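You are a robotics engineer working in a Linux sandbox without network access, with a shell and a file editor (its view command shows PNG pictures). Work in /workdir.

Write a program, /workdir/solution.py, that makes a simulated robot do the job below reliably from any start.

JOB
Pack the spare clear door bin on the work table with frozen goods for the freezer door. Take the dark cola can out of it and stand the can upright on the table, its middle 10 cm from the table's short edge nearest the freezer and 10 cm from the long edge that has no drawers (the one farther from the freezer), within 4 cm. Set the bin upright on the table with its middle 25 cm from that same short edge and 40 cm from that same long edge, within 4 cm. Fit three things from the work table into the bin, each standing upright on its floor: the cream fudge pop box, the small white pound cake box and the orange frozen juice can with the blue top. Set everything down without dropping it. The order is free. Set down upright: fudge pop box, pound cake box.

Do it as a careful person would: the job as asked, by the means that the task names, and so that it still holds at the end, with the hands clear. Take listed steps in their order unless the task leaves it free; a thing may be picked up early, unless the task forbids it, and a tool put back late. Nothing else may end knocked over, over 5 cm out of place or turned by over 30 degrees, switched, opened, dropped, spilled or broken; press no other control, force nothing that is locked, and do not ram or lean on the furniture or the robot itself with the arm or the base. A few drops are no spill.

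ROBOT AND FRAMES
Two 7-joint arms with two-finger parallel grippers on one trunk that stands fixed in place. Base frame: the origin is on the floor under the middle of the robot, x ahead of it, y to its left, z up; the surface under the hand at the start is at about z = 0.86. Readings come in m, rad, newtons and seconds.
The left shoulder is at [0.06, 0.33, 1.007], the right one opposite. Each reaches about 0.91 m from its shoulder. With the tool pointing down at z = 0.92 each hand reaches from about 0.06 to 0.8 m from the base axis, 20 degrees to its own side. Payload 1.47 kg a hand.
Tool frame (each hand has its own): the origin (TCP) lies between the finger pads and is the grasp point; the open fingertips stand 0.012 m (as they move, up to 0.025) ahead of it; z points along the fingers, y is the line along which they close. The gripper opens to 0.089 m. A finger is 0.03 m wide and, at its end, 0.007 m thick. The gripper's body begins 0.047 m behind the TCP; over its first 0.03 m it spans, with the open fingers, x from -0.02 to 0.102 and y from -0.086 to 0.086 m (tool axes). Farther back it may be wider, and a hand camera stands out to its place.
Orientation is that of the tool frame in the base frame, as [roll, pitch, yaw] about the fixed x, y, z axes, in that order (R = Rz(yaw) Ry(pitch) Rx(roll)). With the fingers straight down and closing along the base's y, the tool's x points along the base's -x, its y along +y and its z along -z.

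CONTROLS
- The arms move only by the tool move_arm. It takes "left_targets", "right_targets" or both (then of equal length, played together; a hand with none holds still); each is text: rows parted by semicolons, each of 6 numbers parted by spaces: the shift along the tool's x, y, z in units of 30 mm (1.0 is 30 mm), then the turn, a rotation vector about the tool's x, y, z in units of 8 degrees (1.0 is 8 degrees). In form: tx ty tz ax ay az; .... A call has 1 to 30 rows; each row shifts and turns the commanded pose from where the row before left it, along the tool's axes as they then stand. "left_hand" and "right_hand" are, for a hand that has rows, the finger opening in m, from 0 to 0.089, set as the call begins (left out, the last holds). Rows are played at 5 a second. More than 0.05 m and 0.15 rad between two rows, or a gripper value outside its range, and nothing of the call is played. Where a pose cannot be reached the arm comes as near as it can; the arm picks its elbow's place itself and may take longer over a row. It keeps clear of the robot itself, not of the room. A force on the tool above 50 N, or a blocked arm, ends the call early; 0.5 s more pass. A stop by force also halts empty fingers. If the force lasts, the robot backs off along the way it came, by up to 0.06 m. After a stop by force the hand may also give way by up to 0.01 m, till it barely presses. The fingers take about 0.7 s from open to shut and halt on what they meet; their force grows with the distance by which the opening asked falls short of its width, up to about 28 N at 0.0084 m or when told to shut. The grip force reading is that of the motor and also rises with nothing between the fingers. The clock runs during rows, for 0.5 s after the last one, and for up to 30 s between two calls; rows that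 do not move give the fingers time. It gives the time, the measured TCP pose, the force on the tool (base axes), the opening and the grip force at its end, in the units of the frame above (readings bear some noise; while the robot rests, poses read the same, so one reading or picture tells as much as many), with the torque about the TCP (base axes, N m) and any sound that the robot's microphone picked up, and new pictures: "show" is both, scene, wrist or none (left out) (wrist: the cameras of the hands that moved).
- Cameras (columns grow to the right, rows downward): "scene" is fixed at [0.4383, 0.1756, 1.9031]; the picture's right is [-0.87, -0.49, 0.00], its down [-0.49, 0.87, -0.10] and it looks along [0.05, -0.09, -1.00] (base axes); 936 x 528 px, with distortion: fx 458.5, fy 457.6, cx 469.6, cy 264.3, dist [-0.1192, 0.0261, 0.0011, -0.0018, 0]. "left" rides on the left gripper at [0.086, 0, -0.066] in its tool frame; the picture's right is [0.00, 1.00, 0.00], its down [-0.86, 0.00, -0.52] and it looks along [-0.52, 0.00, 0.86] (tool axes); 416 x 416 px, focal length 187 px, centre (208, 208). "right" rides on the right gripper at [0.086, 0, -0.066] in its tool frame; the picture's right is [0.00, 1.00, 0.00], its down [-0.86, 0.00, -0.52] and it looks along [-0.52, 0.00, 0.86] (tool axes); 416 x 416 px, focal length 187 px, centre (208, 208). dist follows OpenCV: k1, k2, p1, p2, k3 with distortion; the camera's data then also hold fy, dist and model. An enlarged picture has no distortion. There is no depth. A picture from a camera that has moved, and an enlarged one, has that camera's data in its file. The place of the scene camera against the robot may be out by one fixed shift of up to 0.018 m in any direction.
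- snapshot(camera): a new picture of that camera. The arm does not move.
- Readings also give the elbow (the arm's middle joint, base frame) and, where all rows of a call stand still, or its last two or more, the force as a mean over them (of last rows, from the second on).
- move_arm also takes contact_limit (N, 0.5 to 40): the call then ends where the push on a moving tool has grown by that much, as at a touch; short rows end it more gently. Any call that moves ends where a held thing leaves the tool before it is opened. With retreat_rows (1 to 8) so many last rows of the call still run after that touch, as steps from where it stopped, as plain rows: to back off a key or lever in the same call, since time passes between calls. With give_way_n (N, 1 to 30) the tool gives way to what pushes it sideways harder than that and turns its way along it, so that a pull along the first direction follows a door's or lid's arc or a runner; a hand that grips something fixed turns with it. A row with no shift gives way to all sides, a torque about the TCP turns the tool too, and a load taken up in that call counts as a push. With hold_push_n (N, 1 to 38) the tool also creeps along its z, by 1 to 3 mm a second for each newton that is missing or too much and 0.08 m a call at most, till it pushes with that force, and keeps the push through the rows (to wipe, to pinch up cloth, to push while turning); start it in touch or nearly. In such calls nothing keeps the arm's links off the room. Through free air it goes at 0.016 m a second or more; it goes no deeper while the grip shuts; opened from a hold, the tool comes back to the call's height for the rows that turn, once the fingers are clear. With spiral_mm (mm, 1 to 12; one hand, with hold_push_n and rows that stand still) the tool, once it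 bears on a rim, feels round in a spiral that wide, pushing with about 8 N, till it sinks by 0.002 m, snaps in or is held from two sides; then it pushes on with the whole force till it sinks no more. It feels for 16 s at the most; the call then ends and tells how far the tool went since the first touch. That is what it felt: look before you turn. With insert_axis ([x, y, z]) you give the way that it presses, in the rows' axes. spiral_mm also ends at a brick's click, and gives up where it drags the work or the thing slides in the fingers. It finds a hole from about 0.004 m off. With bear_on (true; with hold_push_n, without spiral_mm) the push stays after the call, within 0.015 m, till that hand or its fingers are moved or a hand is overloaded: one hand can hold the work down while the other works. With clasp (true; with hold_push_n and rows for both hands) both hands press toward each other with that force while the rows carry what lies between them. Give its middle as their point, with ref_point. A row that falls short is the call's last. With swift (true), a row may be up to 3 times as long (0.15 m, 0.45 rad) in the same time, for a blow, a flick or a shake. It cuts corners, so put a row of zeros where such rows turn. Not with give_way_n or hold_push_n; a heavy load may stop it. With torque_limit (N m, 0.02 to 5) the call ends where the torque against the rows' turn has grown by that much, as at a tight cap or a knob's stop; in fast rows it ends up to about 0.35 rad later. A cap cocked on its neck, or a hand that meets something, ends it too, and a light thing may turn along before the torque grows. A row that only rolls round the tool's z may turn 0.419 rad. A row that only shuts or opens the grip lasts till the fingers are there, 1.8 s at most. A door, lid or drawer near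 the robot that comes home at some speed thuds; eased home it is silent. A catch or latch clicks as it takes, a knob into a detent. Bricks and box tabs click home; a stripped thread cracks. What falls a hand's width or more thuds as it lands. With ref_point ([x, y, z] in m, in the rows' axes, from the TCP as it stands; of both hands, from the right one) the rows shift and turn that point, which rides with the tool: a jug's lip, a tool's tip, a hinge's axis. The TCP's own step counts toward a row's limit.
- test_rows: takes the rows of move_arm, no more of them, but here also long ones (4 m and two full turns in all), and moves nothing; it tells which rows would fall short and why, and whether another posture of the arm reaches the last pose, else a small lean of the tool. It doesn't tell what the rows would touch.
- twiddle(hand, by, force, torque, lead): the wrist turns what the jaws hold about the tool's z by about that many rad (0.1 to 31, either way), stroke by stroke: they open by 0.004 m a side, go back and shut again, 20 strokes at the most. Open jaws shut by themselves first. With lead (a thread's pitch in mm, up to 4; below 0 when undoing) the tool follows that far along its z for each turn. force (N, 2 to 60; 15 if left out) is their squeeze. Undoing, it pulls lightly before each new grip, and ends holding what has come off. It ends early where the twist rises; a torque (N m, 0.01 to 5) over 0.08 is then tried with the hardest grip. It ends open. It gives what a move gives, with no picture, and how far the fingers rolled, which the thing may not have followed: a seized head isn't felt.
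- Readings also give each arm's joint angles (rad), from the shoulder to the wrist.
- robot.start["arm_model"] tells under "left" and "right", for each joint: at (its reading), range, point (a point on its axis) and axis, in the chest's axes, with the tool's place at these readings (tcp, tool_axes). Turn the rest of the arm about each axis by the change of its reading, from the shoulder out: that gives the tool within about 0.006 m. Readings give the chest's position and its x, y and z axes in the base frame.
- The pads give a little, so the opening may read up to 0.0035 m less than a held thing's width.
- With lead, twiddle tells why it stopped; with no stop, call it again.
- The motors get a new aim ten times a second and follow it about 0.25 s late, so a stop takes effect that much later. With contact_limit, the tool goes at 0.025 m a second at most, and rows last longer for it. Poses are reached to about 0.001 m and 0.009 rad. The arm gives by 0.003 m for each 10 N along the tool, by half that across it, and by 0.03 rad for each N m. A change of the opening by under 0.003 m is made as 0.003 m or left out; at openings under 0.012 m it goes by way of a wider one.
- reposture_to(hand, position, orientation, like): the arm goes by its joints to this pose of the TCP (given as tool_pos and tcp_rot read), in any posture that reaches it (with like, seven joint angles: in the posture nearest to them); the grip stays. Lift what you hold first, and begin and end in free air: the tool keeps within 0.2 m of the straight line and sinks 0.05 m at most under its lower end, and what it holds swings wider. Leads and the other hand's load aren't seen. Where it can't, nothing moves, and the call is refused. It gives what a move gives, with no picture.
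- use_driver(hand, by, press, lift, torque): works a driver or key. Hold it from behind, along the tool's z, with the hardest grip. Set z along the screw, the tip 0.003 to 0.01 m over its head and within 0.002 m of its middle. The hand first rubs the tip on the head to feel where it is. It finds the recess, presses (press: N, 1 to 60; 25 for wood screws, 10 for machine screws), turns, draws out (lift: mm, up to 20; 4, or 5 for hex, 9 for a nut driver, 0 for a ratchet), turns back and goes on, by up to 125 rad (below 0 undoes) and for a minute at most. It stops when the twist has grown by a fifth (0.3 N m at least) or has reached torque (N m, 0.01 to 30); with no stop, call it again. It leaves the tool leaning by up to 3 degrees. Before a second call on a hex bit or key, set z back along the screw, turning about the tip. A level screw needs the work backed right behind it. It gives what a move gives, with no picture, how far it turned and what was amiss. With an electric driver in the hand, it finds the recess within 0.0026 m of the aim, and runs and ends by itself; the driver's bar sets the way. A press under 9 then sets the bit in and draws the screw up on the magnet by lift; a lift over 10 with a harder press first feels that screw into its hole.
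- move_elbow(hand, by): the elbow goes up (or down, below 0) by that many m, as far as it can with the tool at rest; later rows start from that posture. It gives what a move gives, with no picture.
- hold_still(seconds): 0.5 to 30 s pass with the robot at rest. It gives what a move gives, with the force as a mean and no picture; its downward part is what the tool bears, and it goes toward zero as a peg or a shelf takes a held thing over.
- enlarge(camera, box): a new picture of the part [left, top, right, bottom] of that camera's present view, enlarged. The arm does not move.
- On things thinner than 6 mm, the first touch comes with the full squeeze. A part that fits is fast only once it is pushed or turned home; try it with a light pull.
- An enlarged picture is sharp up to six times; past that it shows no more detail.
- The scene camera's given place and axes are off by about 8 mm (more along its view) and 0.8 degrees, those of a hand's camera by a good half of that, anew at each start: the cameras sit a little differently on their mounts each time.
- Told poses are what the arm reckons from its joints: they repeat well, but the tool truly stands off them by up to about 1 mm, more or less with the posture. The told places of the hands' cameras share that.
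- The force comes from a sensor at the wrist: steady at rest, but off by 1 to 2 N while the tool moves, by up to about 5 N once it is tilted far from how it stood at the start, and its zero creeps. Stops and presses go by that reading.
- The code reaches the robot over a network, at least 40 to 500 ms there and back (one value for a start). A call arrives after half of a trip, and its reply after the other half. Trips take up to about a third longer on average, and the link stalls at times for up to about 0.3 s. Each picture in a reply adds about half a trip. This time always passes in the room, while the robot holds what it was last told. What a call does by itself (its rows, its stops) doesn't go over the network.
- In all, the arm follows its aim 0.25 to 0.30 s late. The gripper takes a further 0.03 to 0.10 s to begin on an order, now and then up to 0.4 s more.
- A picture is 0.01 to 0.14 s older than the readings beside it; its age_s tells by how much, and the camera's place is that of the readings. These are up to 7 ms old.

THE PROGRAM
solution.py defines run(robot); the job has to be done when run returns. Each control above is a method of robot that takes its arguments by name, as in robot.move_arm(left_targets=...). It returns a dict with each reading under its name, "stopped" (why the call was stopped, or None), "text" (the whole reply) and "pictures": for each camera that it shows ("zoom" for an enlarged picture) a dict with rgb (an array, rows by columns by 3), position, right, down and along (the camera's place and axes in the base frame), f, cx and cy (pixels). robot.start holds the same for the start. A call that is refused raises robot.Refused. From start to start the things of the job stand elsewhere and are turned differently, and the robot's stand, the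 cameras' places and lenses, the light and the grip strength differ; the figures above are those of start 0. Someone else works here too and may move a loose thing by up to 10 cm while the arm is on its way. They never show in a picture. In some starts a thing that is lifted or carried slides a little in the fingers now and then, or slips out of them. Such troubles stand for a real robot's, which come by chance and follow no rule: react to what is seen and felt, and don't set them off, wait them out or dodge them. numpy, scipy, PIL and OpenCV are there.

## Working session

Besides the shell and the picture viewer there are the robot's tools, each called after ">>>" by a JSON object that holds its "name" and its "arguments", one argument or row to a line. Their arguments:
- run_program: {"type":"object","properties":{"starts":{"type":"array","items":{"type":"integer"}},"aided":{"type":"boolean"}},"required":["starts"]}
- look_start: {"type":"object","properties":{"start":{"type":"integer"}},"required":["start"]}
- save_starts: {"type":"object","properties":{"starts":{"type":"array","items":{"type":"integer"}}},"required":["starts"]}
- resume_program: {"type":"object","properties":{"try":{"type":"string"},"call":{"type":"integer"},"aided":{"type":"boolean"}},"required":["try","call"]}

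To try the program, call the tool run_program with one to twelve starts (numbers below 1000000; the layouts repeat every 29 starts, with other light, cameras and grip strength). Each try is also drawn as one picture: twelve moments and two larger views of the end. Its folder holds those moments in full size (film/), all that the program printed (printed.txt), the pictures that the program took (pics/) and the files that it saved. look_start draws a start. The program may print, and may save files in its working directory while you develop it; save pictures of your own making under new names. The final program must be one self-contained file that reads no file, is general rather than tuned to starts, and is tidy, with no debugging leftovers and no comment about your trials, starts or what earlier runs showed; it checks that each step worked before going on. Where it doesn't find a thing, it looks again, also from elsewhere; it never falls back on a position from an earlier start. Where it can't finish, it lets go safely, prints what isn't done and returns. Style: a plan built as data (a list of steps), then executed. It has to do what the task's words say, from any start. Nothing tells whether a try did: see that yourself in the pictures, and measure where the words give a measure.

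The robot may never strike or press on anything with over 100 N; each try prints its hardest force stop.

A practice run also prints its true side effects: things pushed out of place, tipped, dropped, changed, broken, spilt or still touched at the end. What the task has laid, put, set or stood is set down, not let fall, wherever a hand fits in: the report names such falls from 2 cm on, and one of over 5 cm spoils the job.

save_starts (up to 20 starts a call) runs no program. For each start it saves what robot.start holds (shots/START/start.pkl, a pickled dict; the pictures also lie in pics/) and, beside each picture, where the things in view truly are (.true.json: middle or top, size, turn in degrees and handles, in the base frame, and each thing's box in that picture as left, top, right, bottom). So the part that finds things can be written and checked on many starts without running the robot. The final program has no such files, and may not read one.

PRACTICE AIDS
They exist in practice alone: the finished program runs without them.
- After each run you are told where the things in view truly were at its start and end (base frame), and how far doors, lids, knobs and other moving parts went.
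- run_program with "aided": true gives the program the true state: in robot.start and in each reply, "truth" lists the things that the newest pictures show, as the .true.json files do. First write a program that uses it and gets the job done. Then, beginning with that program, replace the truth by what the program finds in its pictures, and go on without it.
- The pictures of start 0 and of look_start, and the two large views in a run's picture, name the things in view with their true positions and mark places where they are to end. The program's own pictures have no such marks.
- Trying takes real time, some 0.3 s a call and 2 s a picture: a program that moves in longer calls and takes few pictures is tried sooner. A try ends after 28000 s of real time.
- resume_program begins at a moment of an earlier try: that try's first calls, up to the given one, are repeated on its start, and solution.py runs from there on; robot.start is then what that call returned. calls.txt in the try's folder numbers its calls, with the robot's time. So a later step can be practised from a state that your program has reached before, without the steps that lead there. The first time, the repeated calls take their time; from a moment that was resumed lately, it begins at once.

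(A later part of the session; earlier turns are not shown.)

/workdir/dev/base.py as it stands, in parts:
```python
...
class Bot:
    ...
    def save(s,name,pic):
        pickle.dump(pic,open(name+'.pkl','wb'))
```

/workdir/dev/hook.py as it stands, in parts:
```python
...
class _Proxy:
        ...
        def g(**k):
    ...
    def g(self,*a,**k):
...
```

>>> {"name": "run_program", "arguments": {
  "starts": [8,9,10,11,12,13,14,15],
  "aided": true
}}

```text
start 8: the program ran to its end; ended at 336 s after 182 calls; force stops 0; side effects: none; picture: runs/024_start8/film.png
truly, at the start (base frame, m): drink can middle [0.675, 0.1, 0.921], turned 90.0 degrees; work table top [0.95, 0.1, 0.86], turned 90.0 degrees; door bin middle [0.678, 0.1, 0.908], turned 90.0 degrees; fudge pop box middle [0.546, -0.145, 0.922], turned -31.0 degrees; spare door bin top [0.675, 0.1, 0.863], turned 90.0 degrees; pound cake box middle [0.895, 0.453, 0.922], turned 104.0 degrees; frozen juice can middle [0.343, 0.267, 0.915], turned -78.0 degrees
truly, at the end (base frame, m): drink can middle [0.351, -0.199, 0.917], turned 180.0 degrees; work table top [0.95, 0.1, 0.86], turned 90.0 degrees; door bin middle [0.499, 0.102, 0.908], turned 90.0 degrees; fudge pop box middle [0.527, 0.109, 0.926], turned 91.0 degrees; spare door bin top [0.496, 0.102, 0.863], turned 90.0 degrees; pound cake box middle [0.465, 0.046, 0.926], turned 90.0 degrees; frozen juice can middle [0.465, 0.159, 0.919], turned -79.0 degrees
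truly, parts that move: cloth drawer slides from 0 (shut) to 360 (open) mm: -0 at the start, -0 to -0 on the way, -0 at the end

start 9: the program ran to its end; ended at 256 s after 150 calls; force stops 0; side effects: none; picture: runs/024_start9/film.png
truly, at the start (base frame, m): drink can middle [0.61, 0.053, 0.921], turned 90.0 degrees; work table top [0.95, 0.1, 0.86], turned 90.0 degrees; door bin middle [0.612, 0.053, 0.908], turned 90.0 degrees; fudge pop box middle [0.564, -0.224, 0.922], turned 151.0 degrees; spare door bin top [0.61, 0.053, 0.863], turned 90.0 degrees; pound cake box middle [0.818, 0.422, 0.922], turned 65.0 degrees; frozen juice can middle [0.549, 0.462, 0.915], turned 177.0 degrees
truly, at the end (base frame, m): drink can middle [0.348, -0.199, 0.917], turned 90.0 degrees; work table top [0.95, 0.1, 0.86], turned 90.0 degrees; door bin middle [0.499, 0.098, 0.908], turned 90.0 degrees; fudge pop box middle [0.526, 0.11, 0.926], turned -90.0 degrees; spare door bin top [0.496, 0.098, 0.863], turned 90.0 degrees; pound cake box middle [0.461, 0.045, 0.926], turned 90.0 degrees; frozen juice can middle [0.465, 0.157, 0.919], turned 176.0 degrees
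truly, parts that move: cloth drawer slides from 0 (shut) to 360 (open) mm: -0 at the start, -0 to -0 on the way, -0 at the end

start 10: the program ran to its end; ended at 304 s after 173 calls; force stops 0; side effects: none; picture: runs/024_start10/film.png
truly, at the start (base frame, m): drink can middle [0.56, 0.135, 0.921], turned 90.0 degrees; work table top [0.9, 0.1, 0.86], turned 90.0 degrees; door bin middle [0.562, 0.135, 0.908], turned 90.0 degrees; fudge pop box middle [0.283, -0.054, 0.922], turned -89.0 degrees; spare door bin top [0.56, 0.135, 0.863], turned 90.0 degrees; pound cake box middle [0.643, 0.464, 0.922], turned 41.0 degrees; frozen juice can middle [0.452, 0.352, 0.915], turned 2.0 degrees
truly, at the end (base frame, m): drink can middle [0.302, -0.198, 0.917], turned 135.0 degrees; work table top [0.9, 0.1, 0.86], turned 90.0 degrees; door bin middle [0.451, 0.101, 0.908], turned 91.0 degrees; fudge pop box middle [0.478, 0.11, 0.926], turned -89.0 degrees; spare door bin top [0.449, 0.101, 0.863], turned 91.0 degrees; pound cake box middle [0.416, 0.048, 0.926], turned 91.0 degrees; frozen juice can middle [0.416, 0.159, 0.919], turned 27.0 degrees
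truly, parts that move: cloth drawer slides from 0 (shut) to 360 (open) mm: -0 at the start, -0 to -0 on the way, -0 at the end

start 11: the program ran to its end; ended at 246 s after 150 calls; force stops 0; side effects: none; picture: runs/024_start11/film.png
truly, at the start (base frame, m): drink can middle [0.607, 0.15, 0.921], turned 90.0 degrees; work table top [0.9, 0.15, 0.86], turned 90.0 degrees; door bin middle [0.609, 0.15, 0.908], turned 90.0 degrees; fudge pop box middle [0.526, -0.06, 0.922], turned 178.0 degrees; spare door bin top [0.607, 0.15, 0.863], turned 90.0 degrees; pound cake box middle [0.656, 0.417, 0.922], turned -21.0 degrees; frozen juice can middle [0.453, 0.494, 0.915], turned -89.0 degrees
truly, at the end (base frame, m): drink can middle [0.301, -0.152, 0.917], turned 89.0 degrees; work table top [0.9, 0.15, 0.86], turned 90.0 degrees; door bin middle [0.448, 0.149, 0.908], turned 91.0 degrees; fudge pop box middle [0.477, 0.155, 0.926], turned 91.0 degrees; spare door bin top [0.446, 0.149, 0.863], turned 91.0 degrees; pound cake box middle [0.414, 0.094, 0.926], turned -89.0 degrees; frozen juice can middle [0.414, 0.208, 0.919], turned -88.0 degrees
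truly, parts that move: cloth drawer slides from 0 (shut) to 360 (open) mm: -0 at the start, -0 to -0 on the way, -0 at the end

start 12: the program ran to its end; ended at 287 s after 151 calls; force stops 0; side effects: none; picture: runs/024_start12/film.png
truly, at the start (base frame, m): drink can middle [0.56, 0.08, 0.921], turned 90.0 degrees; work table top [0.9, 0.15, 0.86], turned 90.0 degrees; door bin middle [0.562, 0.08, 0.908], turned 90.0 degrees; fudge pop box middle [0.544, -0.141, 0.922], turned -3.0 degrees; spare door bin top [0.56, 0.08, 0.863], turned 90.0 degrees; pound cake box middle [0.682, 0.43, 0.922], turned 160.0 degrees; frozen juice can middle [0.309, 0.189, 0.915], turned -8.0 degrees
truly, at the end (base frame, m): drink can middle [0.302, -0.149, 0.917], turned 89.0 degrees; work table top [0.9, 0.15, 0.86], turned 90.0 degrees; door bin middle [0.451, 0.151, 0.908], turned 90.0 degrees; fudge pop box middle [0.479, 0.159, 0.926], turned 91.0 degrees; spare door bin top [0.449, 0.151, 0.863], turned 90.0 degrees; pound cake box middle [0.416, 0.096, 0.926], turned 90.0 degrees; frozen juice can middle [0.417, 0.208, 0.919], turned -7.0 degrees
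truly, parts that move: cloth drawer slides from 0 (shut) to 360 (open) mm: -0 at the start, -0 to -0 on the way, -0 at the end

start 13: the program ran to its end; ended at 254 s after 149 calls; force stops 0; side effects: none; picture: runs/024_start13/film.png
truly, at the start (base frame, m): drink can middle [0.56, 0.047, 0.921], turned 90.0 degrees; work table top [0.9, 0.1, 0.86], turned 90.0 degrees; door bin middle [0.562, 0.047, 0.908], turned 90.0 degrees; fudge pop box middle [0.462, -0.177, 0.922], turned 172.0 degrees; spare door bin top [0.56, 0.047, 0.863], turned 90.0 degrees; pound cake box middle [0.407, 0.447, 0.922], turned -159.0 degrees; frozen juice can middle [0.544, 0.388, 0.915], turned -94.0 degrees
truly, at the end (base frame, m): drink can middle [0.303, -0.201, 0.917], turned 90.0 degrees; work table top [0.9, 0.1, 0.86], turned 90.0 degrees; door bin middle [0.451, 0.1, 0.908], turned 91.0 degrees; fudge pop box middle [0.476, 0.107, 0.926], turned -89.0 degrees; spare door bin top [0.448, 0.1, 0.863], turned 91.0 degrees; pound cake box middle [0.416, 0.046, 0.926], turned -90.0 degrees; frozen juice can middle [0.416, 0.159, 0.919], turned -95.0 degrees
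truly, parts that move: cloth drawer slides from 0 (shut) to 360 (open) mm: -0 at the start, -0 to -0 on the way, -0 at the end

start 14: the program ran to its end; ended at 318 s after 150 calls; force stops 0; side effects: none; picture: runs/024_start14/film.png
truly, at the start (base frame, m): drink can middle [0.56, 0.07, 0.921], turned 90.0 degrees; work table top [0.9, 0.1, 0.86], turned 90.0 degrees; door bin middle [0.562, 0.07, 0.908], turned 90.0 degrees; fudge pop box middle [0.49, -0.214, 0.922], turned -32.0 degrees; spare door bin top [0.56, 0.07, 0.863], turned 90.0 degrees; pound cake box middle [0.75, 0.358, 0.922], turned 119.0 degrees; frozen juice can middle [0.388, 0.366, 0.915], turned -79.0 degrees
truly, at the end (base frame, m): drink can middle [0.303, -0.201, 0.917], turned 90.0 degrees; work table top [0.9, 0.1, 0.86], turned 90.0 degrees; door bin middle [0.453, 0.1, 0.908], turned 91.0 degrees; fudge pop box middle [0.485, 0.108, 0.926], turned 91.0 degrees; spare door bin top [0.451, 0.1, 0.863], turned 91.0 degrees; pound cake box middle [0.417, 0.045, 0.926], turned 91.0 degrees; frozen juice can middle [0.418, 0.158, 0.919], turned -79.0 degrees
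truly, parts that move: cloth drawer slides from 0 (shut) to 360 (open) mm: -0 at the start, -0 to -0 on the way, -0 at the end

start 15: the program ran to its end; ended at 293 s after 179 calls; force stops 0; side effects: none; picture: runs/024_start15/film.png
truly, at the start (base frame, m): drink can middle [0.61, 0.108, 0.921], turned 90.0 degrees; work table top [0.95, 0.15, 0.86], turned 90.0 degrees; door bin middle [0.612, 0.108, 0.908], turned 90.0 degrees; fudge pop box middle [0.439, -0.147, 0.922], turned 87.0 degrees; spare door bin top [0.61, 0.108, 0.863], turned 90.0 degrees; pound cake box middle [0.831, 0.335, 0.922], turned -145.0 degrees; frozen juice can middle [0.384, 0.214, 0.915], turned -92.0 degrees
truly, at the end (base frame, m): drink can middle [0.352, -0.153, 0.917], turned 90.0 degrees; work table top [0.95, 0.15, 0.86], turned 90.0 degrees; door bin middle [0.5, 0.149, 0.908], turned 90.0 degrees; fudge pop box middle [0.528, 0.153, 0.926], turned 91.0 degrees; pound cake box middle [0.465, 0.094, 0.926], turned -90.0 degrees; frozen juice can middle [0.467, 0.206, 0.919], turned -91.0 degrees
truly, parts that move: cloth drawer slides from 0 (shut) to 360 (open) mm: -0 at the start, -0 to -0 on the way, -0 at the end
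```

```bash
cd /workdir; python dev/odd.py '024*'; grep -h "squeezed" runs/024*/log.txt | awk '{printf "%s/%s ",$4,$5}'
```

```text
== 024_start10
 51 116.0 TRUTH bin [0.562, 0.135, 0.908] 90.0 -> [0.525, 0.071, 0.908] 91.0 tilt 0
 97 180.0 refit juice False err [ -4.3 -26.5 -0.5 0. ] tilt 0/0 0.29/93
== 024_start11
== 024_start12
== 024_start13
== 024_start14
== 024_start15
111 191.0 load cake slid [-0.3 0.1 5.2] 0 deg err [ 1. -0.3 -2.2 0.6] tilt 1/0 0.91/25 w 0.0416 5.5N
== 024_start8
 66 150.9 load bin slid [1.1 0.4 5.1] -1 deg err [ 0.4 -2.2 -3.4 0.4] tilt 1/1 0.49/98 0.39/97 w 0.0037 25.5N
== 024_start9
0.0629/5.2 0.0473/8.9 0.0624/3.7 0.048/9.5 0.0633/4.8 0.0477/9.5 0.0631/5.4 0.0484/7.6 0.0627/4.9 0.0476/10.7 0.0416/5.8 0.0624/2.9 0.048/9.4 0.0625/5.9 0.0629/5.2 0.0477/9.5 0.0624/5.8 0.0476/9.2 
```

```bash
cd /workdir && awk '$1>=78 && $1<=112' runs/024_start10/log.txt | cut -c1-175 | sed 's/frozen juice can/juice/'
```

```text
 78 147.7 locate juice True err [0.2 0.7 0.5 0. ] tilt 0/0 0.92/94 0.92/93 0.3s
 83 157.8 plan juice left [0.452, 0.353, 0.943, 3.149, -0.0] w 0.064 to [0.417, 0.157, 0.946, 3.142, 0.0] GOAL 0.0s
 87 163.1 refit door bin True err [ 0.3 -0.1 -0.  -0.6] tilt 0/0 0.94/49 0.63/151
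 87 163.1 load juice slid [-1.  -0.1 -2.6] 0 deg err [0.5 0.2 1.1 0. ] tilt 0/0   w 0.0629 27.7N
 87 163.1 plan juice left [0.435, 0.157, 1.065, 3.142, 0.0] w 0.064 to [0.419, 0.158, 0.943, 3.142, 0.001] GOAL 0.0s
 92 175.9    touch [ 0.2 -0.1 14.2] [ 0.1  0.  -2.9]
 94 178.9    TRUTH juice [0.417, 0.163, 0.92] 1.0 -> [0.422, 0.184, 0.919] 4.0 tilt 0
 97 180.0 refit juice False err [ -4.3 -26.5  -0.5   0. ] tilt 0/0 0.29/93
 97 180.0 locate juice True err [-0.   0.4 -0.5  0. ] tilt 0/0 0.87/87 0.29/93 0.3s
 97 180.0 refit door bin True err [ 0.1  0.4 -0.  -0.4] tilt 0/0 0.59/135
 97 180.0 PLAN juice left [0.422, 0.184, 0.972, 2.749, 0.0] w 0.064 to [0.416, 0.158, 0.972, 3.142, 0.0] GOAL 2.0s
100 184.5 locate juice True err [-0.2  0.5 -0.5  0. ] tilt 0/0 0.88/90 0.88/90 0.3s
105 193.6 plan juice left [0.422, 0.184, 0.972, 2.74, -0.0] w 0.064 to [0.416, 0.158, 0.972, 3.142, 0.0] GOAL 0.0s
109 198.1 refit door bin True err [-0.1  0.4 -0.  -0.6] tilt 0/0 0.93/64 0.63/153
109 198.1 load juice slid [-0.1  0.2  1.2] -0 deg err [0.3 0.3 1.3 0. ] tilt 0/1   w 0.0632 27.5N
109 198.1 plan juice left [0.434, 0.158, 1.091, 3.142, 0.0] w 0.064 to [0.416, 0.159, 0.973, 3.142, -0.004] GOAL 0.0s
```

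>>> {"name": "run_program", "arguments": {
  "starts": [16,17,18,19,20,21,22],
  "aided": true
}}

```text
start 16: the program ran to its end; ended at 329 s after 149 calls; force stops 0; side effects: none; picture: runs/025_start16/film.png
truly, at the start (base frame, m): drink can middle [0.666, 0.1, 0.921], turned 90.0 degrees; work table top [0.9, 0.1, 0.86], turned 90.0 degrees; door bin middle [0.668, 0.1, 0.908], turned 90.0 degrees; fudge pop box middle [0.764, -0.163, 0.922], turned -125.0 degrees; spare door bin top [0.666, 0.1, 0.863], turned 90.0 degrees; pound cake box middle [0.707, 0.423, 0.922], turned -155.0 degrees; frozen juice can middle [0.511, 0.329, 0.915], turned 4.0 degrees
truly, at the end (base frame, m): drink can middle [0.302, -0.196, 0.917], turned 113.0 degrees; work table top [0.9, 0.1, 0.86], turned 90.0 degrees; door bin middle [0.45, 0.099, 0.908], turned 90.0 degrees; fudge pop box middle [0.478, 0.109, 0.926], turned -90.0 degrees; spare door bin top [0.448, 0.099, 0.863], turned 90.0 degrees; pound cake box middle [0.414, 0.043, 0.926], turned -90.0 degrees; frozen juice can middle [0.416, 0.157, 0.919], turned 6.0 degrees
truly, parts that move: cloth drawer slides from 0 (shut) to 360 (open) mm: -0 at the start, -0 to -0 on the way, -0 at the end; kitchen scale tare button slides from 0 (shut) to 2 (open) mm: -0 at the start, -0 to -0 on the way, -0 at the end

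start 17: the program ran to its end; ended at 286 s after 155 calls; force stops 0; side effects: none; picture: runs/025_start17/film.png
truly, at the start (base frame, m): drink can middle [0.56, 0.071, 0.921], turned 90.0 degrees; work table top [0.9, 0.1, 0.86], turned 90.0 degrees; door bin middle [0.562, 0.071, 0.908], turned 90.0 degrees; fudge pop box middle [0.677, -0.206, 0.922], turned 120.0 degrees; spare door bin top [0.56, 0.071, 0.863], turned 90.0 degrees; pound cake box middle [0.6, 0.377, 0.922], turned -64.0 degrees; frozen juice can middle [0.377, 0.336, 0.915], turned 10.0 degrees
truly, at the end (base frame, m): drink can middle [0.301, -0.201, 0.917], turned 90.0 degrees; work table top [0.9, 0.1, 0.86], turned 90.0 degrees; door bin middle [0.448, 0.101, 0.908], turned 90.0 degrees; fudge pop box middle [0.476, 0.108, 0.926], turned 91.0 degrees; spare door bin top [0.446, 0.101, 0.863], turned 90.0 degrees; pound cake box middle [0.413, 0.046, 0.926], turned -90.0 degrees; frozen juice can middle [0.414, 0.158, 0.919], turned 10.0 degrees
truly, parts that move: cloth drawer slides from 0 (shut) to 360 (open) mm: -0 at the start, -0 to -0 on the way, -0 at the end; kitchen scale tare button slides from 0 (shut) to 2 (open) mm: -0 at the start, -0 to -0 on the way, -0 at the end

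start 18: the program ran to its end; ended at 310 s after 148 calls; force stops 0; side effects: juice can was dropped, not set down; picture: runs/025_start18/film.png
truly, at the start (base frame, m): drink can middle [0.617, 0.1, 0.921], turned 90.0 degrees; work table top [0.9, 0.1, 0.86], turned 90.0 degrees; door bin middle [0.619, 0.1, 0.908], turned 90.0 degrees; fudge pop box middle [0.527, -0.196, 0.922], turned 144.0 degrees; spare door bin top [0.617, 0.1, 0.863], turned 90.0 degrees; pound cake box middle [0.704, 0.418, 0.922], turned 155.0 degrees; frozen juice can middle [0.373, 0.406, 0.915], turned -161.0 degrees
truly, at the end (base frame, m): drink can middle [0.3, -0.202, 0.917], turned 113.0 degrees; work table top [0.9, 0.1, 0.86], turned 90.0 degrees; door bin middle [0.45, 0.098, 0.908], turned 91.0 degrees; fudge pop box middle [0.478, 0.106, 0.926], turned -89.0 degrees; spare door bin top [0.448, 0.098, 0.863], turned 91.0 degrees; pound cake box middle [0.416, 0.043, 0.926], turned 91.0 degrees; frozen juice can middle [0.415, 0.177, 0.919], turned -158.0 degrees
truly, parts that move: cloth drawer slides from 0 (shut) to 360 (open) mm: -0 at the start, -0 to -0 on the way, -0 at the end
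Setback: no way was found to move the frozen juice can
Setback: no way was found to move the frozen juice can
Setback: no way was found to move the frozen juice can
Setback: no way was found to move the frozen juice can

start 19: the program ran to its end; ended at 953 s after 650 calls; force stops 0; side effects: none; picture: runs/025_start19/film.png
truly, at the start (base frame, m): drink can middle [0.56, 0.148, 0.921], turned 90.0 degrees; work table top [0.9, 0.1, 0.86], turned 90.0 degrees; door bin middle [0.562, 0.148, 0.908], turned 90.0 degrees; fudge pop box middle [0.585, -0.145, 0.922], turned -3.0 degrees; spare door bin top [0.56, 0.148, 0.863], turned 90.0 degrees; pound cake box middle [0.492, 0.447, 0.922], turned -168.0 degrees; frozen juice can middle [0.247, 0.338, 0.915], turned -174.0 degrees; chicken bite box middle [0.84, -0.142, 0.995], turned 176.0 degrees
truly, at the end (base frame, m): drink can middle [0.567, 0.144, 0.921], turned 86.0 degrees; work table top [0.9, 0.1, 0.86], turned 90.0 degrees; door bin middle [0.562, 0.148, 0.908], turned 90.0 degrees; fudge pop box middle [0.585, -0.145, 0.922], turned -3.0 degrees; spare door bin top [0.56, 0.148, 0.863], turned 90.0 degrees; pound cake box middle [0.492, 0.447, 0.922], turned -168.0 degrees; frozen juice can middle [0.379, 0.32, 0.915], turned -173.0 degrees
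truly, parts that move: cloth drawer slides from 0 (shut) to 360 (open) mm: -0 at the start, -0 to -0 on the way, -0 at the end
Setback: the cola can was not found
Setback: the cola can was not found
Setback: the cola can was not found
Setback: the cola can was not found
Setback: the hand met something on its way to the door bin
Setback: the hand met something on its way to the door bin
Setback: the hand met something on its way to the door bin
Setback: the hand met something on its way to the door bin
Not done: stand the cola can at its place on the table
Not done: stand the door bin at its place on the table
Not done: stand the frozen juice can in the bin
Not done: stand the pound cake box in the bin
Not done: stand the fudge pop box in the bin

start 20: the program ran to its end; ended at 346 s after 188 calls; force stops 0; side effects: cake broken; picture: runs/025_start20/film.png
truly, at the start (base frame, m): drink can middle [0.56, 0.204, 0.921], turned 90.0 degrees; work table top [0.9, 0.15, 0.86], turned 90.0 degrees; door bin middle [0.562, 0.204, 0.908], turned 90.0 degrees; fudge pop box middle [0.491, -0.114, 0.922], turned 101.0 degrees; spare door bin top [0.56, 0.204, 0.863], turned 90.0 degrees; pound cake box middle [0.475, 0.512, 0.922], turned 85.0 degrees; frozen juice can middle [0.352, 0.399, 0.915], turned 178.0 degrees; sorbet tub middle [-0.13, 0.81, 1.146], turned 100.0 degrees; sorbet lid middle [-0.13, 0.81, 1.189], turned 100.0 degrees; chicken bite box middle [0.84, -0.086, 0.995], turned 176.0 degrees
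truly, at the end (base frame, m): drink can middle [0.303, -0.151, 0.917], turned 89.0 degrees; work table top [0.9, 0.15, 0.86], turned 90.0 degrees; door bin middle [0.45, 0.151, 0.908], turned 91.0 degrees; fudge pop box middle [0.478, 0.159, 0.926], turned 91.0 degrees; spare door bin top [0.448, 0.151, 0.863], turned 91.0 degrees; pound cake box middle [0.415, 0.096, 0.926], turned 91.0 degrees; frozen juice can middle [0.417, 0.209, 0.919], turned 179.0 degrees
truly, parts that move: cloth drawer slides from 0 (shut) to 360 (open) mm: -0 at the start, -0 to -0 on the way, -0 at the end
Setback: left arm: stopped in row 3 (left hand): the held thing left the tool; the commanded pose is now the measured one
Setback: left arm: stopped in row 1 (left hand): the held thing left the tool; the commanded pose is now the measured one

start 21: the program ran to its end; ended at 1044 s after 743 calls; force stops 0; side effects: cake broken; picture: runs/025_start21/film.png
truly, at the start (base frame, m): drink can middle [0.644, 0.2, 0.921], turned 90.0 degrees; work table top [0.9, 0.2, 0.86], turned 90.0 degrees; door bin middle [0.646, 0.2, 0.908], turned 90.0 degrees; fudge pop box middle [0.604, -0.088, 0.922], turned -13.0 degrees; spare door bin top [0.644, 0.2, 0.863], turned 90.0 degrees; pound cake box middle [0.775, 0.567, 0.922], turned 143.0 degrees; frozen juice can middle [0.297, 0.399, 0.915], turned -95.0 degrees
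truly, at the end (base frame, m): drink can middle [0.302, -0.099, 0.917], turned 89.0 degrees; work table top [0.9, 0.2, 0.86], turned 90.0 degrees; door bin middle [0.451, 0.201, 0.908], turned 91.0 degrees; fudge pop box middle [0.382, 0.468, 0.922], turned -90.0 degrees; spare door bin top [0.448, 0.201, 0.863], turned 91.0 degrees; pound cake box middle [0.439, 0.151, 0.926], turned 90.0 degrees; frozen juice can middle [0.416, 0.259, 0.919], turned -95.0 degrees
Setback: left arm: stopped in row 3 (left hand): the held thing left the tool; the commanded pose is now the measured one
Setback: left arm: stopped in row 3 (left hand): the held thing left the tool; the commanded pose is now the measured one
Setback: the pound cake box was not as expected
Setback: the pound cake box was not found
Not done: stand the pound cake box in the bin
Not done: stand the fudge pop box in the bin

start 22: the program ran to its end; ended at 282 s after 151 calls; force stops 0; side effects: none; picture: runs/025_start22/film.png
truly, at the start (base frame, m): drink can middle [0.56, 0.144, 0.921], turned 90.0 degrees; work table top [0.9, 0.1, 0.86], turned 90.0 degrees; door bin middle [0.562, 0.144, 0.908], turned 90.0 degrees; fudge pop box middle [0.534, -0.221, 0.922], turned -31.0 degrees; spare door bin top [0.56, 0.144, 0.863], turned 90.0 degrees; pound cake box middle [0.405, 0.445, 0.922], turned -16.0 degrees; frozen juice can middle [0.281, 0.228, 0.915], turned 8.0 degrees; chicken bite box middle [0.84, -0.146, 0.995], turned 176.0 degrees
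truly, at the end (base frame, m): drink can middle [0.3, -0.198, 0.917], turned 91.0 degrees; work table top [0.9, 0.1, 0.86], turned 90.0 degrees; door bin middle [0.449, 0.103, 0.908], turned 90.0 degrees; fudge pop box middle [0.477, 0.108, 0.926], turned 90.0 degrees; spare door bin top [0.446, 0.103, 0.863], turned 90.0 degrees; pound cake box middle [0.414, 0.049, 0.926], turned -90.0 degrees; frozen juice can middle [0.415, 0.161, 0.919], turned 8.0 degrees
truly, parts that move: cloth drawer slides from 0 (shut) to 360 (open) mm: -0 at the start, -0 to -0 on the way, -0 at the end
```

```bash
cd /workdir && f(){ awk -v a=$2 -v b=$3 '$1>=a && $1<=b' runs/$1/log.txt | sed 's/frozen juice can/juice/;s/pound cake box/cake/;s/door bin/bin/;s/  */ /g' | cut -c1-${4:-140}; }; echo 18; f 025_start18 84 100; echo 19; f 025_start19 0 30 | head -6; echo 20; python dev/odd.py 025_start20 025_start21 | head -32
```

```text
18
 88 176.3 touch [-1.4 0.5 14.1] [ 0.2 0.1 -3. ]
 90 179.6 TRUTH juice [0.416, 0.162, 0.921] -160.0 -> [0.415, 0.177, 0.919] -158.0 tilt 0
 93 180.8 refit juice False err [ 1.1 -20.5 -0.5 0. ] tilt 0/0 0.24/93
 93 180.8 locate juice True err [ 0.1 1.1 -0.5 0. ] tilt 0/0 0.92/90 0.24/93 0.3s
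 93 180.8 refit bin True err [ 0.2 0.2 0. -0.3] tilt 0/0 0.55/129
 93 180.8 SETBACK in choose no way was found to move the juice
 93 180.8 SETBACK in choose no way was found to move the juice
 93 180.8 SETBACK in choose no way was found to move the juice
 93 180.8 SETBACK in choose no way was found to move the juice
 93 180.8 PLAN cake left [0.705, 0.419, 0.966, 4.283, 0.0] w 0.075 to [0.415, 0.044, 0.969, 3.154, 0.0] GOAL 0.2s
 96 214.8 locate cake True err [ 0.2 0.9 0.5 -0.3] tilt 0/0 0.92/66 0.92/66 0.28/65 0.28/62 0.3s
19
 26 45.7 locate bin True err [-1.9 -0. 0. -0. ] tilt 0/0 0.40/748 0.22/747 2.0s
 26 45.7 locate juice True err [-0.4 0.1 0.5 0. ] tilt 0/0 0.76/271 1.8s
 26 45.7 locate cola can False - 0.29/153 0.20/148 0.19/127 1.6s
 26 45.7 locate fudge pop box True err [-0.1 -0.2 0.5 0.1] tilt 0/0 0.82/371 0.50/365 0.49/358 0.26/342 1.8s
 26 45.7 locate cake True err [-0.7 0.7 0.5 -0.6] tilt 0/0 0.81/238 0.30/72 0.23/76 0.22/69 1.7s
20
== 025_start20
107 208.9 STOP move_arm stopped in row 3 (left hand): the held thing left the tool; the commanded pose is now the []
107 208.9 SETBACK in deliver left arm: stopped in row 3 (left hand): the held thing left the tool; the commanded pose is now the measur
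108 210.7 touch [-0.1 0.3 38.3] [-0.3 -0.1 -1.3]
127 238.6 STOP move_arm stopped in row 1 (left hand): the held thing left the tool; the commanded pose is now the []
127 238.6 SETBACK in deliver left arm: stopped in row 1 (left hand): the held thing left the tool; the commanded pose is now the measur
149 272.4 load cake slid [ 0.3 -0.3 13. ] 0 deg err [ 0.5 -0.8 0.9 -0.3] tilt 0/0 w 0.0621 1.7N
== 025_start21
107 191.6 STOP move_arm stopped in row 3 (left hand): the held thing left the tool; the commanded pose is now the []
107 191.6 SETBACK in deliver left arm: stopped in row 3 (left hand): the held thing left the tool; the commanded pose is now the measur
108 193.6 touch [-0.4 0.8 26.1] [ 0.6 -0.4 -3.8]
126 217.1 STOP move_arm stopped in row 3 (left hand): the held thing left the tool; the commanded pose is now the []
126 217.1 SETBACK in deliver left arm: stopped in row 3 (left hand): the held thing left the tool; the commanded pose is now the measur
146 246.6 STOP move_arm stopped in row 23 (left hand): the held thing left the tool; the commanded pose is now the []
146 246.6 SETBACK in deliver left arm: stopped in row 23 (left hand): the held thing left the tool; the commanded pose is now the measu
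147 248.6 touch [ 0.5 0. 114.3] [ 0.1 -0.3 -2.8]
148 249.9 TRUTH cake [0.445, 0.156, 1.005] 96.0 -> [0.476, 0.161, 0.93] 91.0 tilt 33
152 252.1 refit cake False err [-33.7 -5.7 -4.5 0. ] tilt 0/33 0.24/63
152 252.1 locate cake False err [-33.7 -5.7 -4.5 0. ] tilt 0/33 0.28/56 0.24/63 0.19/64 0.19/56 0.3s
154 252.1 locate cake False err [-33.7 -5.7 -4.5 0. ] tilt 0/33 0.30/74 0.30/46 0.28/56 0.24/62 0.4s
176 289.2 locate cake False err [-33.7 -5.7 -4.5 0. ] tilt 0/33 0.33/190 0.28/287 0.25/284 0.24/189 2.1s
176 289.2 SETBACK in let_go the cake was not as expected
198 337.0 locate cake False - 0.31/191 0.27/82 0.27/285 0.25/72 2.1s
209 371.5 TRUTH cake [0.476, 0.161, 0.93] 91.0 -> [0.441, 0.161, 0.927] 91.0 tilt 2
213 375.1 touch [-0.5 -0.3 40.6] [ 0.3 0. -5.3]
218 379.8 touch [-0.6 0.1 41.4] [ 0.3 0. -5.6]
223 384.4 touch [ 0.3 -0.1 40.7] [ 0.4 -0.1 -5.5]
256 433.4 touch [-0.3 -0.1 40.6] [ 0.4 0. -5.2]
261 438.0 touch [ 0. 0.2 41.2] [ 0.1 -0.2 -5.5]
266 442.6 touch [ 0.3 0.2 40.2] [ 0.2 -0.1 -5.7]
298 486.2 touch [ 0.9 0.5 40.4] [ 0.1 -0.1 -5.5]
303 490.8 touch [ 0.1 -0.6 40.5] [ 0.2 -0.2 -5.6]
```

```bash
cd /workdir && f(){ awk -v a=$2 -v b=$3 '$1>=a && $1<=b' runs/$1/log.txt | grep -v "PLAN\|plan\|refit\|SETB" | sed 's/frozen juice can/juice/;s/pound cake box/cake/;s/door bin/bin/;s/  */ /g;s/move_arm stopped in//;s/; the comm.*//' | cut -c1-${4:-110}; }; f 025_start20 95 156; echo; f 025_start21 95 147; cat > solution.py <<'E'
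import numpy as np
from PIL import Image
def run(robot):
    z='0 0 0 0 0 0'; ims=[]
    def show(r):
        t=[t for t in r['truth'] if 'juice' in t['name']]
        print(r['left_tool_pos'],r['left_gripper_width'],r['left_grip_force'],r['left_ft_force'],[(x['centre'],x['tilt']) for x in t])
        ims.append(robot.snapshot(camera='left')['pictures']['left']['rgb'])
    show(robot.move_arm(left_targets=z))
    show(robot.move_arm(left_targets=z,left_hand=0.073))
    show(robot.move_arm(left_targets='0 0 -0.4 0 0 0'))
    show(robot.move_arm(left_targets='0 0 -0.4 0 0 0'))
    Image.fromarray(np.hstack(ims)).save('seq.png')
E
```

```text
 96 187.9 locate cake True err [0.1 0.1 0.5 0.5] tilt 0/0 0.88/72 0.88/72 0.37/67 0.34/61 0.3s
104 204.0 STOP  row 1 (left hand): the held thing left the tool
105 205.6 squeezed 0.0623 5.6
107 208.9 STOP  row 3 (left hand): the held thing left the tool
108 210.7 touch [-0.1 0.3 38.3] [-0.3 -0.1 -1.3]
116 217.4 locate cake True err [-0.1 2.3 0.5 -0.1] tilt 0/0 0.82/71 0.82/71 0.45/66 0.34/60 0.3s
123 231.9 STOP  row 1 (left hand): the held thing left the tool
124 233.9 STOP  row 1 (left hand): the held thing left the tool
125 235.5 squeezed 0.0623 2.9
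127 238.6 STOP  row 1 (left hand): the held thing left the tool
128 241.2 touch [ 0.3 0. 11.4] [-0.1 0.5 -0.6]
136 248.4 locate cake True err [0.2 2. 0.5 0. ] tilt 0/0 0.81/71 0.81/71 0.42/66 0.40/63 0.3s
143 262.7 STOP  row 1 (left hand): the held thing left the tool
144 264.3 STOP  row 1 (left hand): the held thing left the tool
145 265.4 squeezed 0.0623 2.2
149 272.4 load cake slid [ 0.3 -0.3 13. ] 0 deg err [ 0.5 -0.8 0.9 -0.3] tilt 0/0 w 0.0621 1.7N
154 286.6 touch [ 0.1 -0.4 13.9] [0. 0.1 0.3]

 96 173.3 locate cake True err [-1.4 -0.7 0.5 -0.6] tilt 0/0 0.98/46 0.98/46 0.57/51 0.51/38 0.3s
101 184.1 STOP  row 1 (left hand): the held thing left the tool
104 187.9 STOP  row 1 (left hand): the held thing left the tool
105 188.8 squeezed 0.0611 2.3
107 191.6 STOP  row 3 (left hand): the held thing left the tool
108 193.6 touch [-0.4 0.8 26.1] [ 0.6 -0.4 -3.8]
116 199.9 locate cake True err [ 0.2 -1.8 0.5 0.3] tilt 0/0 0.75/49 0.75/49 0.42/56 0.38/59 0.3s
122 212.3 STOP  row 1 (left hand): the held thing left the tool
125 215.4 squeezed 0.0611 2.8
126 217.1 STOP  row 3 (left hand): the held thing left the tool
127 219.3 touch [ 0.3 0.7 16.6] [-0.5 -0.7 -0.8]
135 225.2 locate cake True err [ 0.6 -1.6 0.5 0.6] tilt 0/0 0.77/48 0.77/48 0.41/56 0.38/48 0.4s
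144 239.6 squeezed 0.0611 3.3
146 246.6 STOP  row 23 (left hand): the held thing left the tool
147 248.6 touch [ 0.5 0. 114.3] [ 0.1 -0.3 -2.8]
```

>>> {"name": "resume_program", "arguments": {
  "try": "025_start18",
  "call": 88,
  "aided": true
}}

```text
start 18: the program ran to its end; ended at 182 s after 8 calls; force stops 0; side effects: none; picture: runs/026_start18/film.png
truly, at the start (base frame, m): drink can middle [0.617, 0.1, 0.921], turned 90.0 degrees; work table top [0.9, 0.1, 0.86], turned 90.0 degrees; door bin middle [0.619, 0.1, 0.908], turned 90.0 degrees; fudge pop box middle [0.527, -0.196, 0.922], turned 144.0 degrees; spare door bin top [0.617, 0.1, 0.863], turned 90.0 degrees; pound cake box middle [0.704, 0.418, 0.922], turned 155.0 degrees; frozen juice can middle [0.373, 0.406, 0.915], turned -161.0 degrees
truly, at the end (base frame, m): drink can middle [0.3, -0.202, 0.917], turned 113.0 degrees; work table top [0.9, 0.1, 0.86], turned 90.0 degrees; door bin middle [0.45, 0.098, 0.908], turned 91.0 degrees; fudge pop box middle [0.527, -0.196, 0.922], turned 144.0 degrees; spare door bin top [0.448, 0.098, 0.863], turned 91.0 degrees; pound cake box middle [0.704, 0.418, 0.922], turned 155.0 degrees; frozen juice can middle [0.416, 0.161, 0.919], turned -161.0 degrees
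[0.4171, 0.1565, 0.9453] 0.0624 27.1 [0.0, 0.1, -2.7] [([0.416, 0.156, 0.919], 1)]
[0.4172, 0.1563, 0.9441] 0.0725 0.1 [-0.3, 0.0, -4.0] [([0.416, 0.162, 0.921], 1)]
[0.4165, 0.1567, 0.9557] 0.0725 0.1 [-0.1, 0.2, -4.1] [([0.417, 0.162, 0.932], 1)]
[0.4167, 0.1567, 0.969] 0.0727 0.1 [-0.1, 0.3, -0.3] [([0.416, 0.161, 0.919], 0)]
```

View /workdir/runs/026_start18/seq.png

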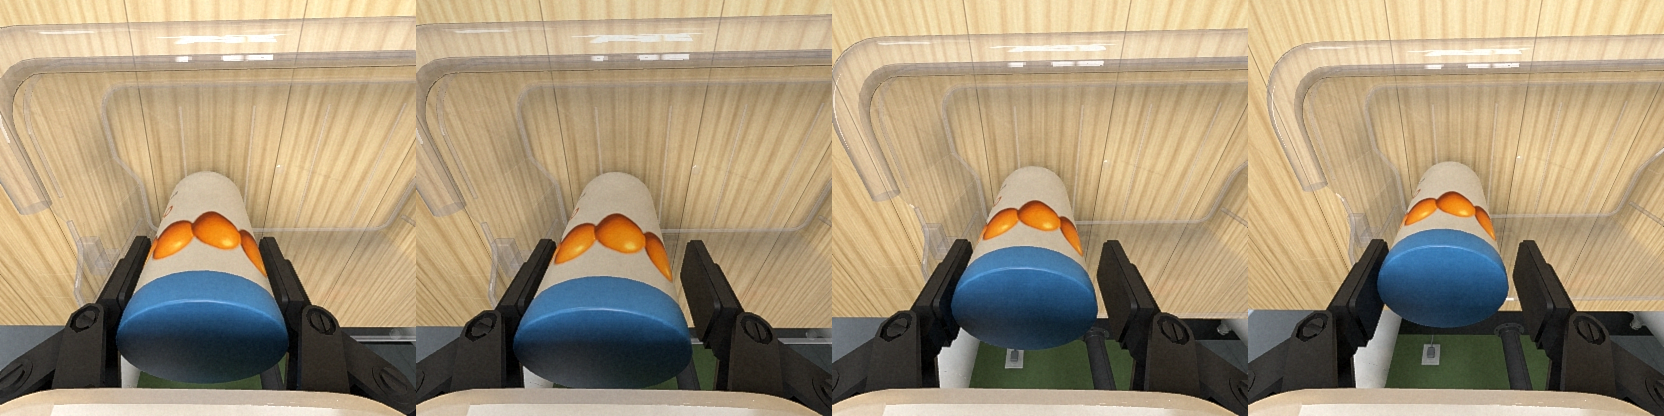

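```bash
cd /workdir && sed -n '97,100p' runs/025_start21/calls.txt; cat > solution.py <<'E'
import numpy as np
def run(robot):
    z='0 0 0 0 0 0'
    def t(r): return [(x['centre'],x['tilt']) for x in r['truth'] if 'juice' in x['name'] or 'cake' in x['name']]
    if robot.start['left_gripper_width']<0.07:
        for k in (dict(left_targets=z,left_hand=0.0665),dict(left_targets='0 0 0.1 0 0 0',contact_limit=3),dict(left_targets=z,left_hand=0.073),dict(left_targets='0 0 -0.4 0 0 0')):
            r=robot.move_arm(**k); print(r['left_gripper_width'],r['left_ft_force'],t(r))
        return
    for a in np.arange(0.0615,0.079,0.0032)[::-1]:
        s=robot.move_arm(left_targets=z,left_hand=float(a))
        R=[robot.move_arm(left_targets=z) for _ in range(2)]
        print('%.4f'%a,bool(s['stopped']),[(r['left_gripper_width'],r['left_grip_force']) for r in [s]+R])
    for row in ('0 0 -0.4 0 0 0',z,'0 0 0.4 0 0 0'):
        r=robot.move_arm(left_targets=row); print(bool(r['stopped']),r['left_gripper_width'],r['left_grip_force'],r['left_ft_force'],t(r)[:1])
E
```

```text
97 175.3 s move_arm
98 180.0 s move_arm
99 181.1 s move_arm
100 182.6 s move_arm
```

>>> {"name": "resume_program", "arguments": {
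  "try": "025_start18",
  "call": 88,
  "aided": true
}}

```text
start 18: the program ran to its end; ended at 181 s after 4 calls; force stops 0; side effects: none; picture: runs/027_start18/film.png
truly, at the start (base frame, m): drink can middle [0.617, 0.1, 0.921], turned 90.0 degrees; work table top [0.9, 0.1, 0.86], turned 90.0 degrees; door bin middle [0.619, 0.1, 0.908], turned 90.0 degrees; fudge pop box middle [0.527, -0.196, 0.922], turned 144.0 degrees; spare door bin top [0.617, 0.1, 0.863], turned 90.0 degrees; pound cake box middle [0.704, 0.418, 0.922], turned 155.0 degrees; frozen juice can middle [0.373, 0.406, 0.915], turned -161.0 degrees
truly, at the end (base frame, m): drink can middle [0.3, -0.202, 0.917], turned 113.0 degrees; work table top [0.9, 0.1, 0.86], turned 90.0 degrees; door bin middle [0.45, 0.098, 0.908], turned 91.0 degrees; fudge pop box middle [0.527, -0.196, 0.922], turned 144.0 degrees; spare door bin top [0.448, 0.098, 0.863], turned 91.0 degrees; pound cake box middle [0.704, 0.418, 0.922], turned 155.0 degrees; frozen juice can middle [0.416, 0.159, 0.919], turned -162.0 degrees
0.0665 [-0.2, 0.1, -3.5] [([0.704, 0.418, 0.922], 0), ([0.416, 0.159, 0.919], 0)]
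0.0668 [-0.3, 0.2, 0.0] [([0.704, 0.418, 0.922], 0), ([0.416, 0.159, 0.919], 0)]
0.0727 [-0.3, 0.0, 0.1] [([0.704, 0.418, 0.922], 0), ([0.416, 0.159, 0.919], 0)]
0.0727 [-0.3, 0.1, 0.0] [([0.704, 0.418, 0.922], 0), ([0.416, 0.159, 0.919], 0)]
```

>>> {"name": "resume_program", "arguments": {
  "try": "025_start21",
  "call": 98,
  "aided": true
}}

```text
start 21: the program ran to its end; ended at 202 s after 21 calls; force stops 0; side effects: cake broken; cake is still touched; picture: runs/028_start21/film.png
truly, at the start (base frame, m): drink can middle [0.644, 0.2, 0.921], turned 90.0 degrees; work table top [0.9, 0.2, 0.86], turned 90.0 degrees; door bin middle [0.646, 0.2, 0.908], turned 90.0 degrees; fudge pop box middle [0.604, -0.088, 0.922], turned -13.0 degrees; spare door bin top [0.644, 0.2, 0.863], turned 90.0 degrees; pound cake box middle [0.775, 0.567, 0.922], turned 143.0 degrees; frozen juice can middle [0.297, 0.399, 0.915], turned -95.0 degrees
truly, at the end (base frame, m): drink can middle [0.302, -0.099, 0.917], turned 89.0 degrees; work table top [0.9, 0.2, 0.86], turned 90.0 degrees; door bin middle [0.451, 0.201, 0.908], turned 91.0 degrees; fudge pop box middle [0.604, -0.088, 0.922], turned -13.0 degrees; spare door bin top [0.448, 0.201, 0.863], turned 91.0 degrees; pound cake box middle [0.774, 0.567, 0.922], turned 142.0 degrees; frozen juice can middle [0.416, 0.259, 0.919], turned -95.0 degrees; ice cube tray middle [0.92, 0.22, 0.876], turned -180.0 degrees
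0.0775 False [(0.0779, 0.0), (0.0779, 0.2), (0.0779, 0.0)]
0.0743 False [(0.0743, 0.3), (0.0743, 0.8), (0.0743, 1.4)]
0.0711 True [(0.0716, 2.1), (0.0712, 0.7), (0.0712, 0.8)]
0.0679 False [(0.0672, 2.2), (0.0672, 2.5), (0.0672, 2.5)]
0.0647 False [(0.0649, 4.0), (0.0649, 3.8), (0.0649, 4.5)]
0.0615 False [(0.0556, 10.2), (0.0611, 2.3), (0.0609, 2.7)]
False 0.0611 2.7 [-0.2, -0.5, -3.4] [([0.771, 0.565, 0.93], 1)]
False 0.0611 1.5 [0.5, -0.1, -4.0] [([0.772, 0.565, 0.927], 2)]
True 0.0611 2.8 [-0.2, -1.5, 2.4] [([0.774, 0.567, 0.922], 0)]
```

```bash
cd /workdir && cat > solution.py <<'E'
import numpy as np
def run(robot):
    z='0 0 0 0 0 0'; tiny='0.002 0 0 0 0 0'
    def f(r): return '%.1f/%.1f%s'%(r['left_gripper_width']*1000,r['left_grip_force'],'!' if r['stopped'] else '')
    for seq in ([64.7],[64.7],[71.1,67.9,64.7],[71.1,67.9,64.7],[69,64],[69,64],[67,63.5],[70,63],[63],[66.2,63]):
        robot.move_arm(left_targets=z,left_hand=0.078); out=[]
        for a in seq:
            t=robot.hold_still(seconds=0.5)['t']
            s=robot.move_arm(left_targets=z,left_hand=a/1000); out.append('%g(%.1fs) %s'%(a,s['t']-t,f(s)))
        print(' | '.join(out),*[f(robot.hold_still(seconds=0.5)) for _ in range(2)])
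    robot.move_arm(left_targets=z,left_hand=0.085)
E
```

```text
(no output)
```

>>> {"name": "resume_program", "arguments": {
  "try": "025_start21",
  "call": 98
}}

```text
start 21: the program ran to its end; ended at 264 s after 69 calls; force stops 0; side effects: none; picture: runs/029_start21/film.png
truly, at the start (base frame, m): drink can middle [0.644, 0.2, 0.921], turned 90.0 degrees; work table top [0.9, 0.2, 0.86], turned 90.0 degrees; door bin middle [0.646, 0.2, 0.908], turned 90.0 degrees; fudge pop box middle [0.604, -0.088, 0.922], turned -13.0 degrees; spare door bin top [0.644, 0.2, 0.863], turned 90.0 degrees; pound cake box middle [0.775, 0.567, 0.922], turned 143.0 degrees; frozen juice can middle [0.297, 0.399, 0.915], turned -95.0 degrees
truly, at the end (base frame, m): drink can middle [0.302, -0.099, 0.917], turned 89.0 degrees; work table top [0.9, 0.2, 0.86], turned 90.0 degrees; door bin middle [0.451, 0.201, 0.908], turned 91.0 degrees; fudge pop box middle [0.604, -0.088, 0.922], turned -13.0 degrees; spare door bin top [0.448, 0.201, 0.863], turned 91.0 degrees; pound cake box middle [0.777, 0.57, 0.922], turned 143.0 degrees; frozen juice can middle [0.416, 0.259, 0.919], turned -95.0 degrees; ice cube tray middle [0.92, 0.22, 0.876], turned -180.0 degrees
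64.7(1.5s) 64.0/4.7 64.5/5.3 64.5/5.3
64.7(1.1s) 65.5/3.6 65.5/3.0 65.5/3.7
71.1(1.3s) 69.9/1.9 | 67.9(1.1s) 67.6/2.3 | 64.7(1.8s) 64.5/1.8! 64.9/9.4 65.1/2.2
71.1(1.1s) 71.6/0.1 | 67.9(1.1s) 66.4/1.9 | 64.7(1.5s) 65.9/8.4! 64.5/2.9 64.0/1.9
69(1.3s) 67.6/1.0 | 64(1.2s) 63.6/2.9 63.6/2.5 63.6/2.2
69(1.1s) 68.9/0.8 | 64(1.1s) 63.2/3.4 62.8/2.9 63.2/3.0
67(1.3s) 67.2/1.0 | 63.5(1.1s) 62.4/3.2 62.8/2.8 62.8/3.6
70(1.1s) 69.9/0.6 | 63(1.6s) 62.8/3.3 62.8/3.5 62.8/3.1
63(1.1s) 64.0/2.2 64.0/3.2 64.0/3.1
66.2(1.5s) 66.8/1.8 | 63(1.3s) 61.9/3.1 61.9/3.5 61.9/4.0
```

```bash
cd /workdir && grep -h "load.*cola" runs/02[245]*/log.txt | awk '{printf "%s ",$NF}'; echo; ls -d runs/02[245]* | tr '\n' ' ' | sed 's/runs.0.._start//g'; grep -h "PLAN pound" runs/025_start2[01]/log.txt | head -4 | cut -c1-90; cat > solution.py <<'E'
import numpy as np
def run(robot):
    z='0 0 0 0 0 0'; tiny='0.004 0 0 0 0 0'
    def f(r): return '%.1f/%.1f%s'%(r['left_gripper_width']*1000,r['left_grip_force'],'!' if r['stopped'] else '')
    for seq in ([80,76.8,80,77.5],[66.5],[65.5],[64.5],[63.5],[62.5],[61.5],[60.5],[64.5]):
        robot.move_arm(left_targets=z,left_hand=0.085); out=[]
        for a in seq:
            s=robot.move_arm(left_targets=tiny,left_hand=a/1000); out.append('%g %s'%(a,f(s)))
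        print(' | '.join(out),*[f(robot.hold_still(seconds=0.5)) for _ in range(6)])
    robot.move_arm(left_targets=z,left_hand=0.085)
E
```

```text
28.1N 27.9N 28.5N 21.5N 23.1N 27.6N 27.7N 28.1N 27.3N 19.6N 27.7N 27.7N 27.7N 27.6N 27.9N 28.1N 27.8N 28.2N 27.5N 27.9N 27.8N 
1 2 3 4 5 7 10 11 12 13 14 15 8 9 16 17 18 19 20 21 22  93 184.0 PLAN pound cake box left [0.474, 0.513, 0.957, 3.056, 0.0] w 0.075 to [0.415, 0.
113 214.9 PLAN pound cake box left [0.477, 0.484, 0.957, 3.069, 0.0] w 0.075 to [0.415, 0.
133 245.9 PLAN pound cake box left [0.475, 0.481, 0.957, 3.071, 0.0] w 0.075 to [0.415, 0.
 93 169.0 PLAN pound cake box left [0.773, 0.568, 0.957, 4.065, -0.5] w 0.075 to [0.5, 0.5
```

>>> {"name": "resume_program", "arguments": {
  "try": "025_start21",
  "call": 98
}}

```text
start 21: the program ran to its end; ended at 273 s after 76 calls; force stops 0; side effects: cake broken; picture: runs/030_start21/film.png
truly, at the start (base frame, m): drink can middle [0.644, 0.2, 0.921], turned 90.0 degrees; work table top [0.9, 0.2, 0.86], turned 90.0 degrees; door bin middle [0.646, 0.2, 0.908], turned 90.0 degrees; fudge pop box middle [0.604, -0.088, 0.922], turned -13.0 degrees; spare door bin top [0.644, 0.2, 0.863], turned 90.0 degrees; pound cake box middle [0.775, 0.567, 0.922], turned 143.0 degrees; frozen juice can middle [0.297, 0.399, 0.915], turned -95.0 degrees
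truly, at the end (base frame, m): drink can middle [0.302, -0.099, 0.917], turned 89.0 degrees; work table top [0.9, 0.2, 0.86], turned 90.0 degrees; door bin middle [0.451, 0.201, 0.908], turned 91.0 degrees; fudge pop box middle [0.604, -0.088, 0.922], turned -13.0 degrees; spare door bin top [0.448, 0.201, 0.863], turned 91.0 degrees; pound cake box middle [0.777, 0.571, 0.922], turned 143.0 degrees; frozen juice can middle [0.416, 0.259, 0.919], turned -95.0 degrees; ice cube tray middle [0.92, 0.22, 0.876], turned -180.0 degrees
80 80.0/0.0 | 76.8 76.9/0.0 | 80 80.0/0.1 | 77.5 76.9/0.1 76.9/0.1 76.9/0.1 76.9/0.3 76.9/0.3 76.9/0.2 76.9/0.1
66.5 67.2/3.3 67.2/3.5 67.2/3.4 67.2/3.5 67.2/3.7 67.2/4.0 67.2/3.5
65.5 66.4/3.5 66.8/3.1 66.8/3.7 66.8/3.6 66.8/3.8 66.8/4.2 66.8/4.0
64.5 58.4/9.5! 65.1/1.5 64.9/2.1 64.9/1.6 64.9/1.9 64.9/1.8 64.9/1.7
63.5 61.9/3.4 62.4/3.7 62.4/4.3 62.4/3.6 62.4/4.0 62.4/3.8 62.4/3.3
62.5 63.2/3.4 63.2/3.0 63.2/2.6 63.2/3.1 63.2/2.8 63.2/3.5 63.2/3.2
61.5 62.8/3.9 62.8/4.1 62.8/3.7 62.8/4.4 62.8/4.3 62.8/3.8 62.8/4.4
60.5 60.5/4.4! 60.1/3.4 60.1/3.1 60.1/2.8 60.1/3.3 60.1/3.2 60.1/3.0
64.5 64.0/1.0 64.0/1.4 64.0/1.3 64.0/1.8 64.0/2.5 64.0/1.7 64.0/1.5
```

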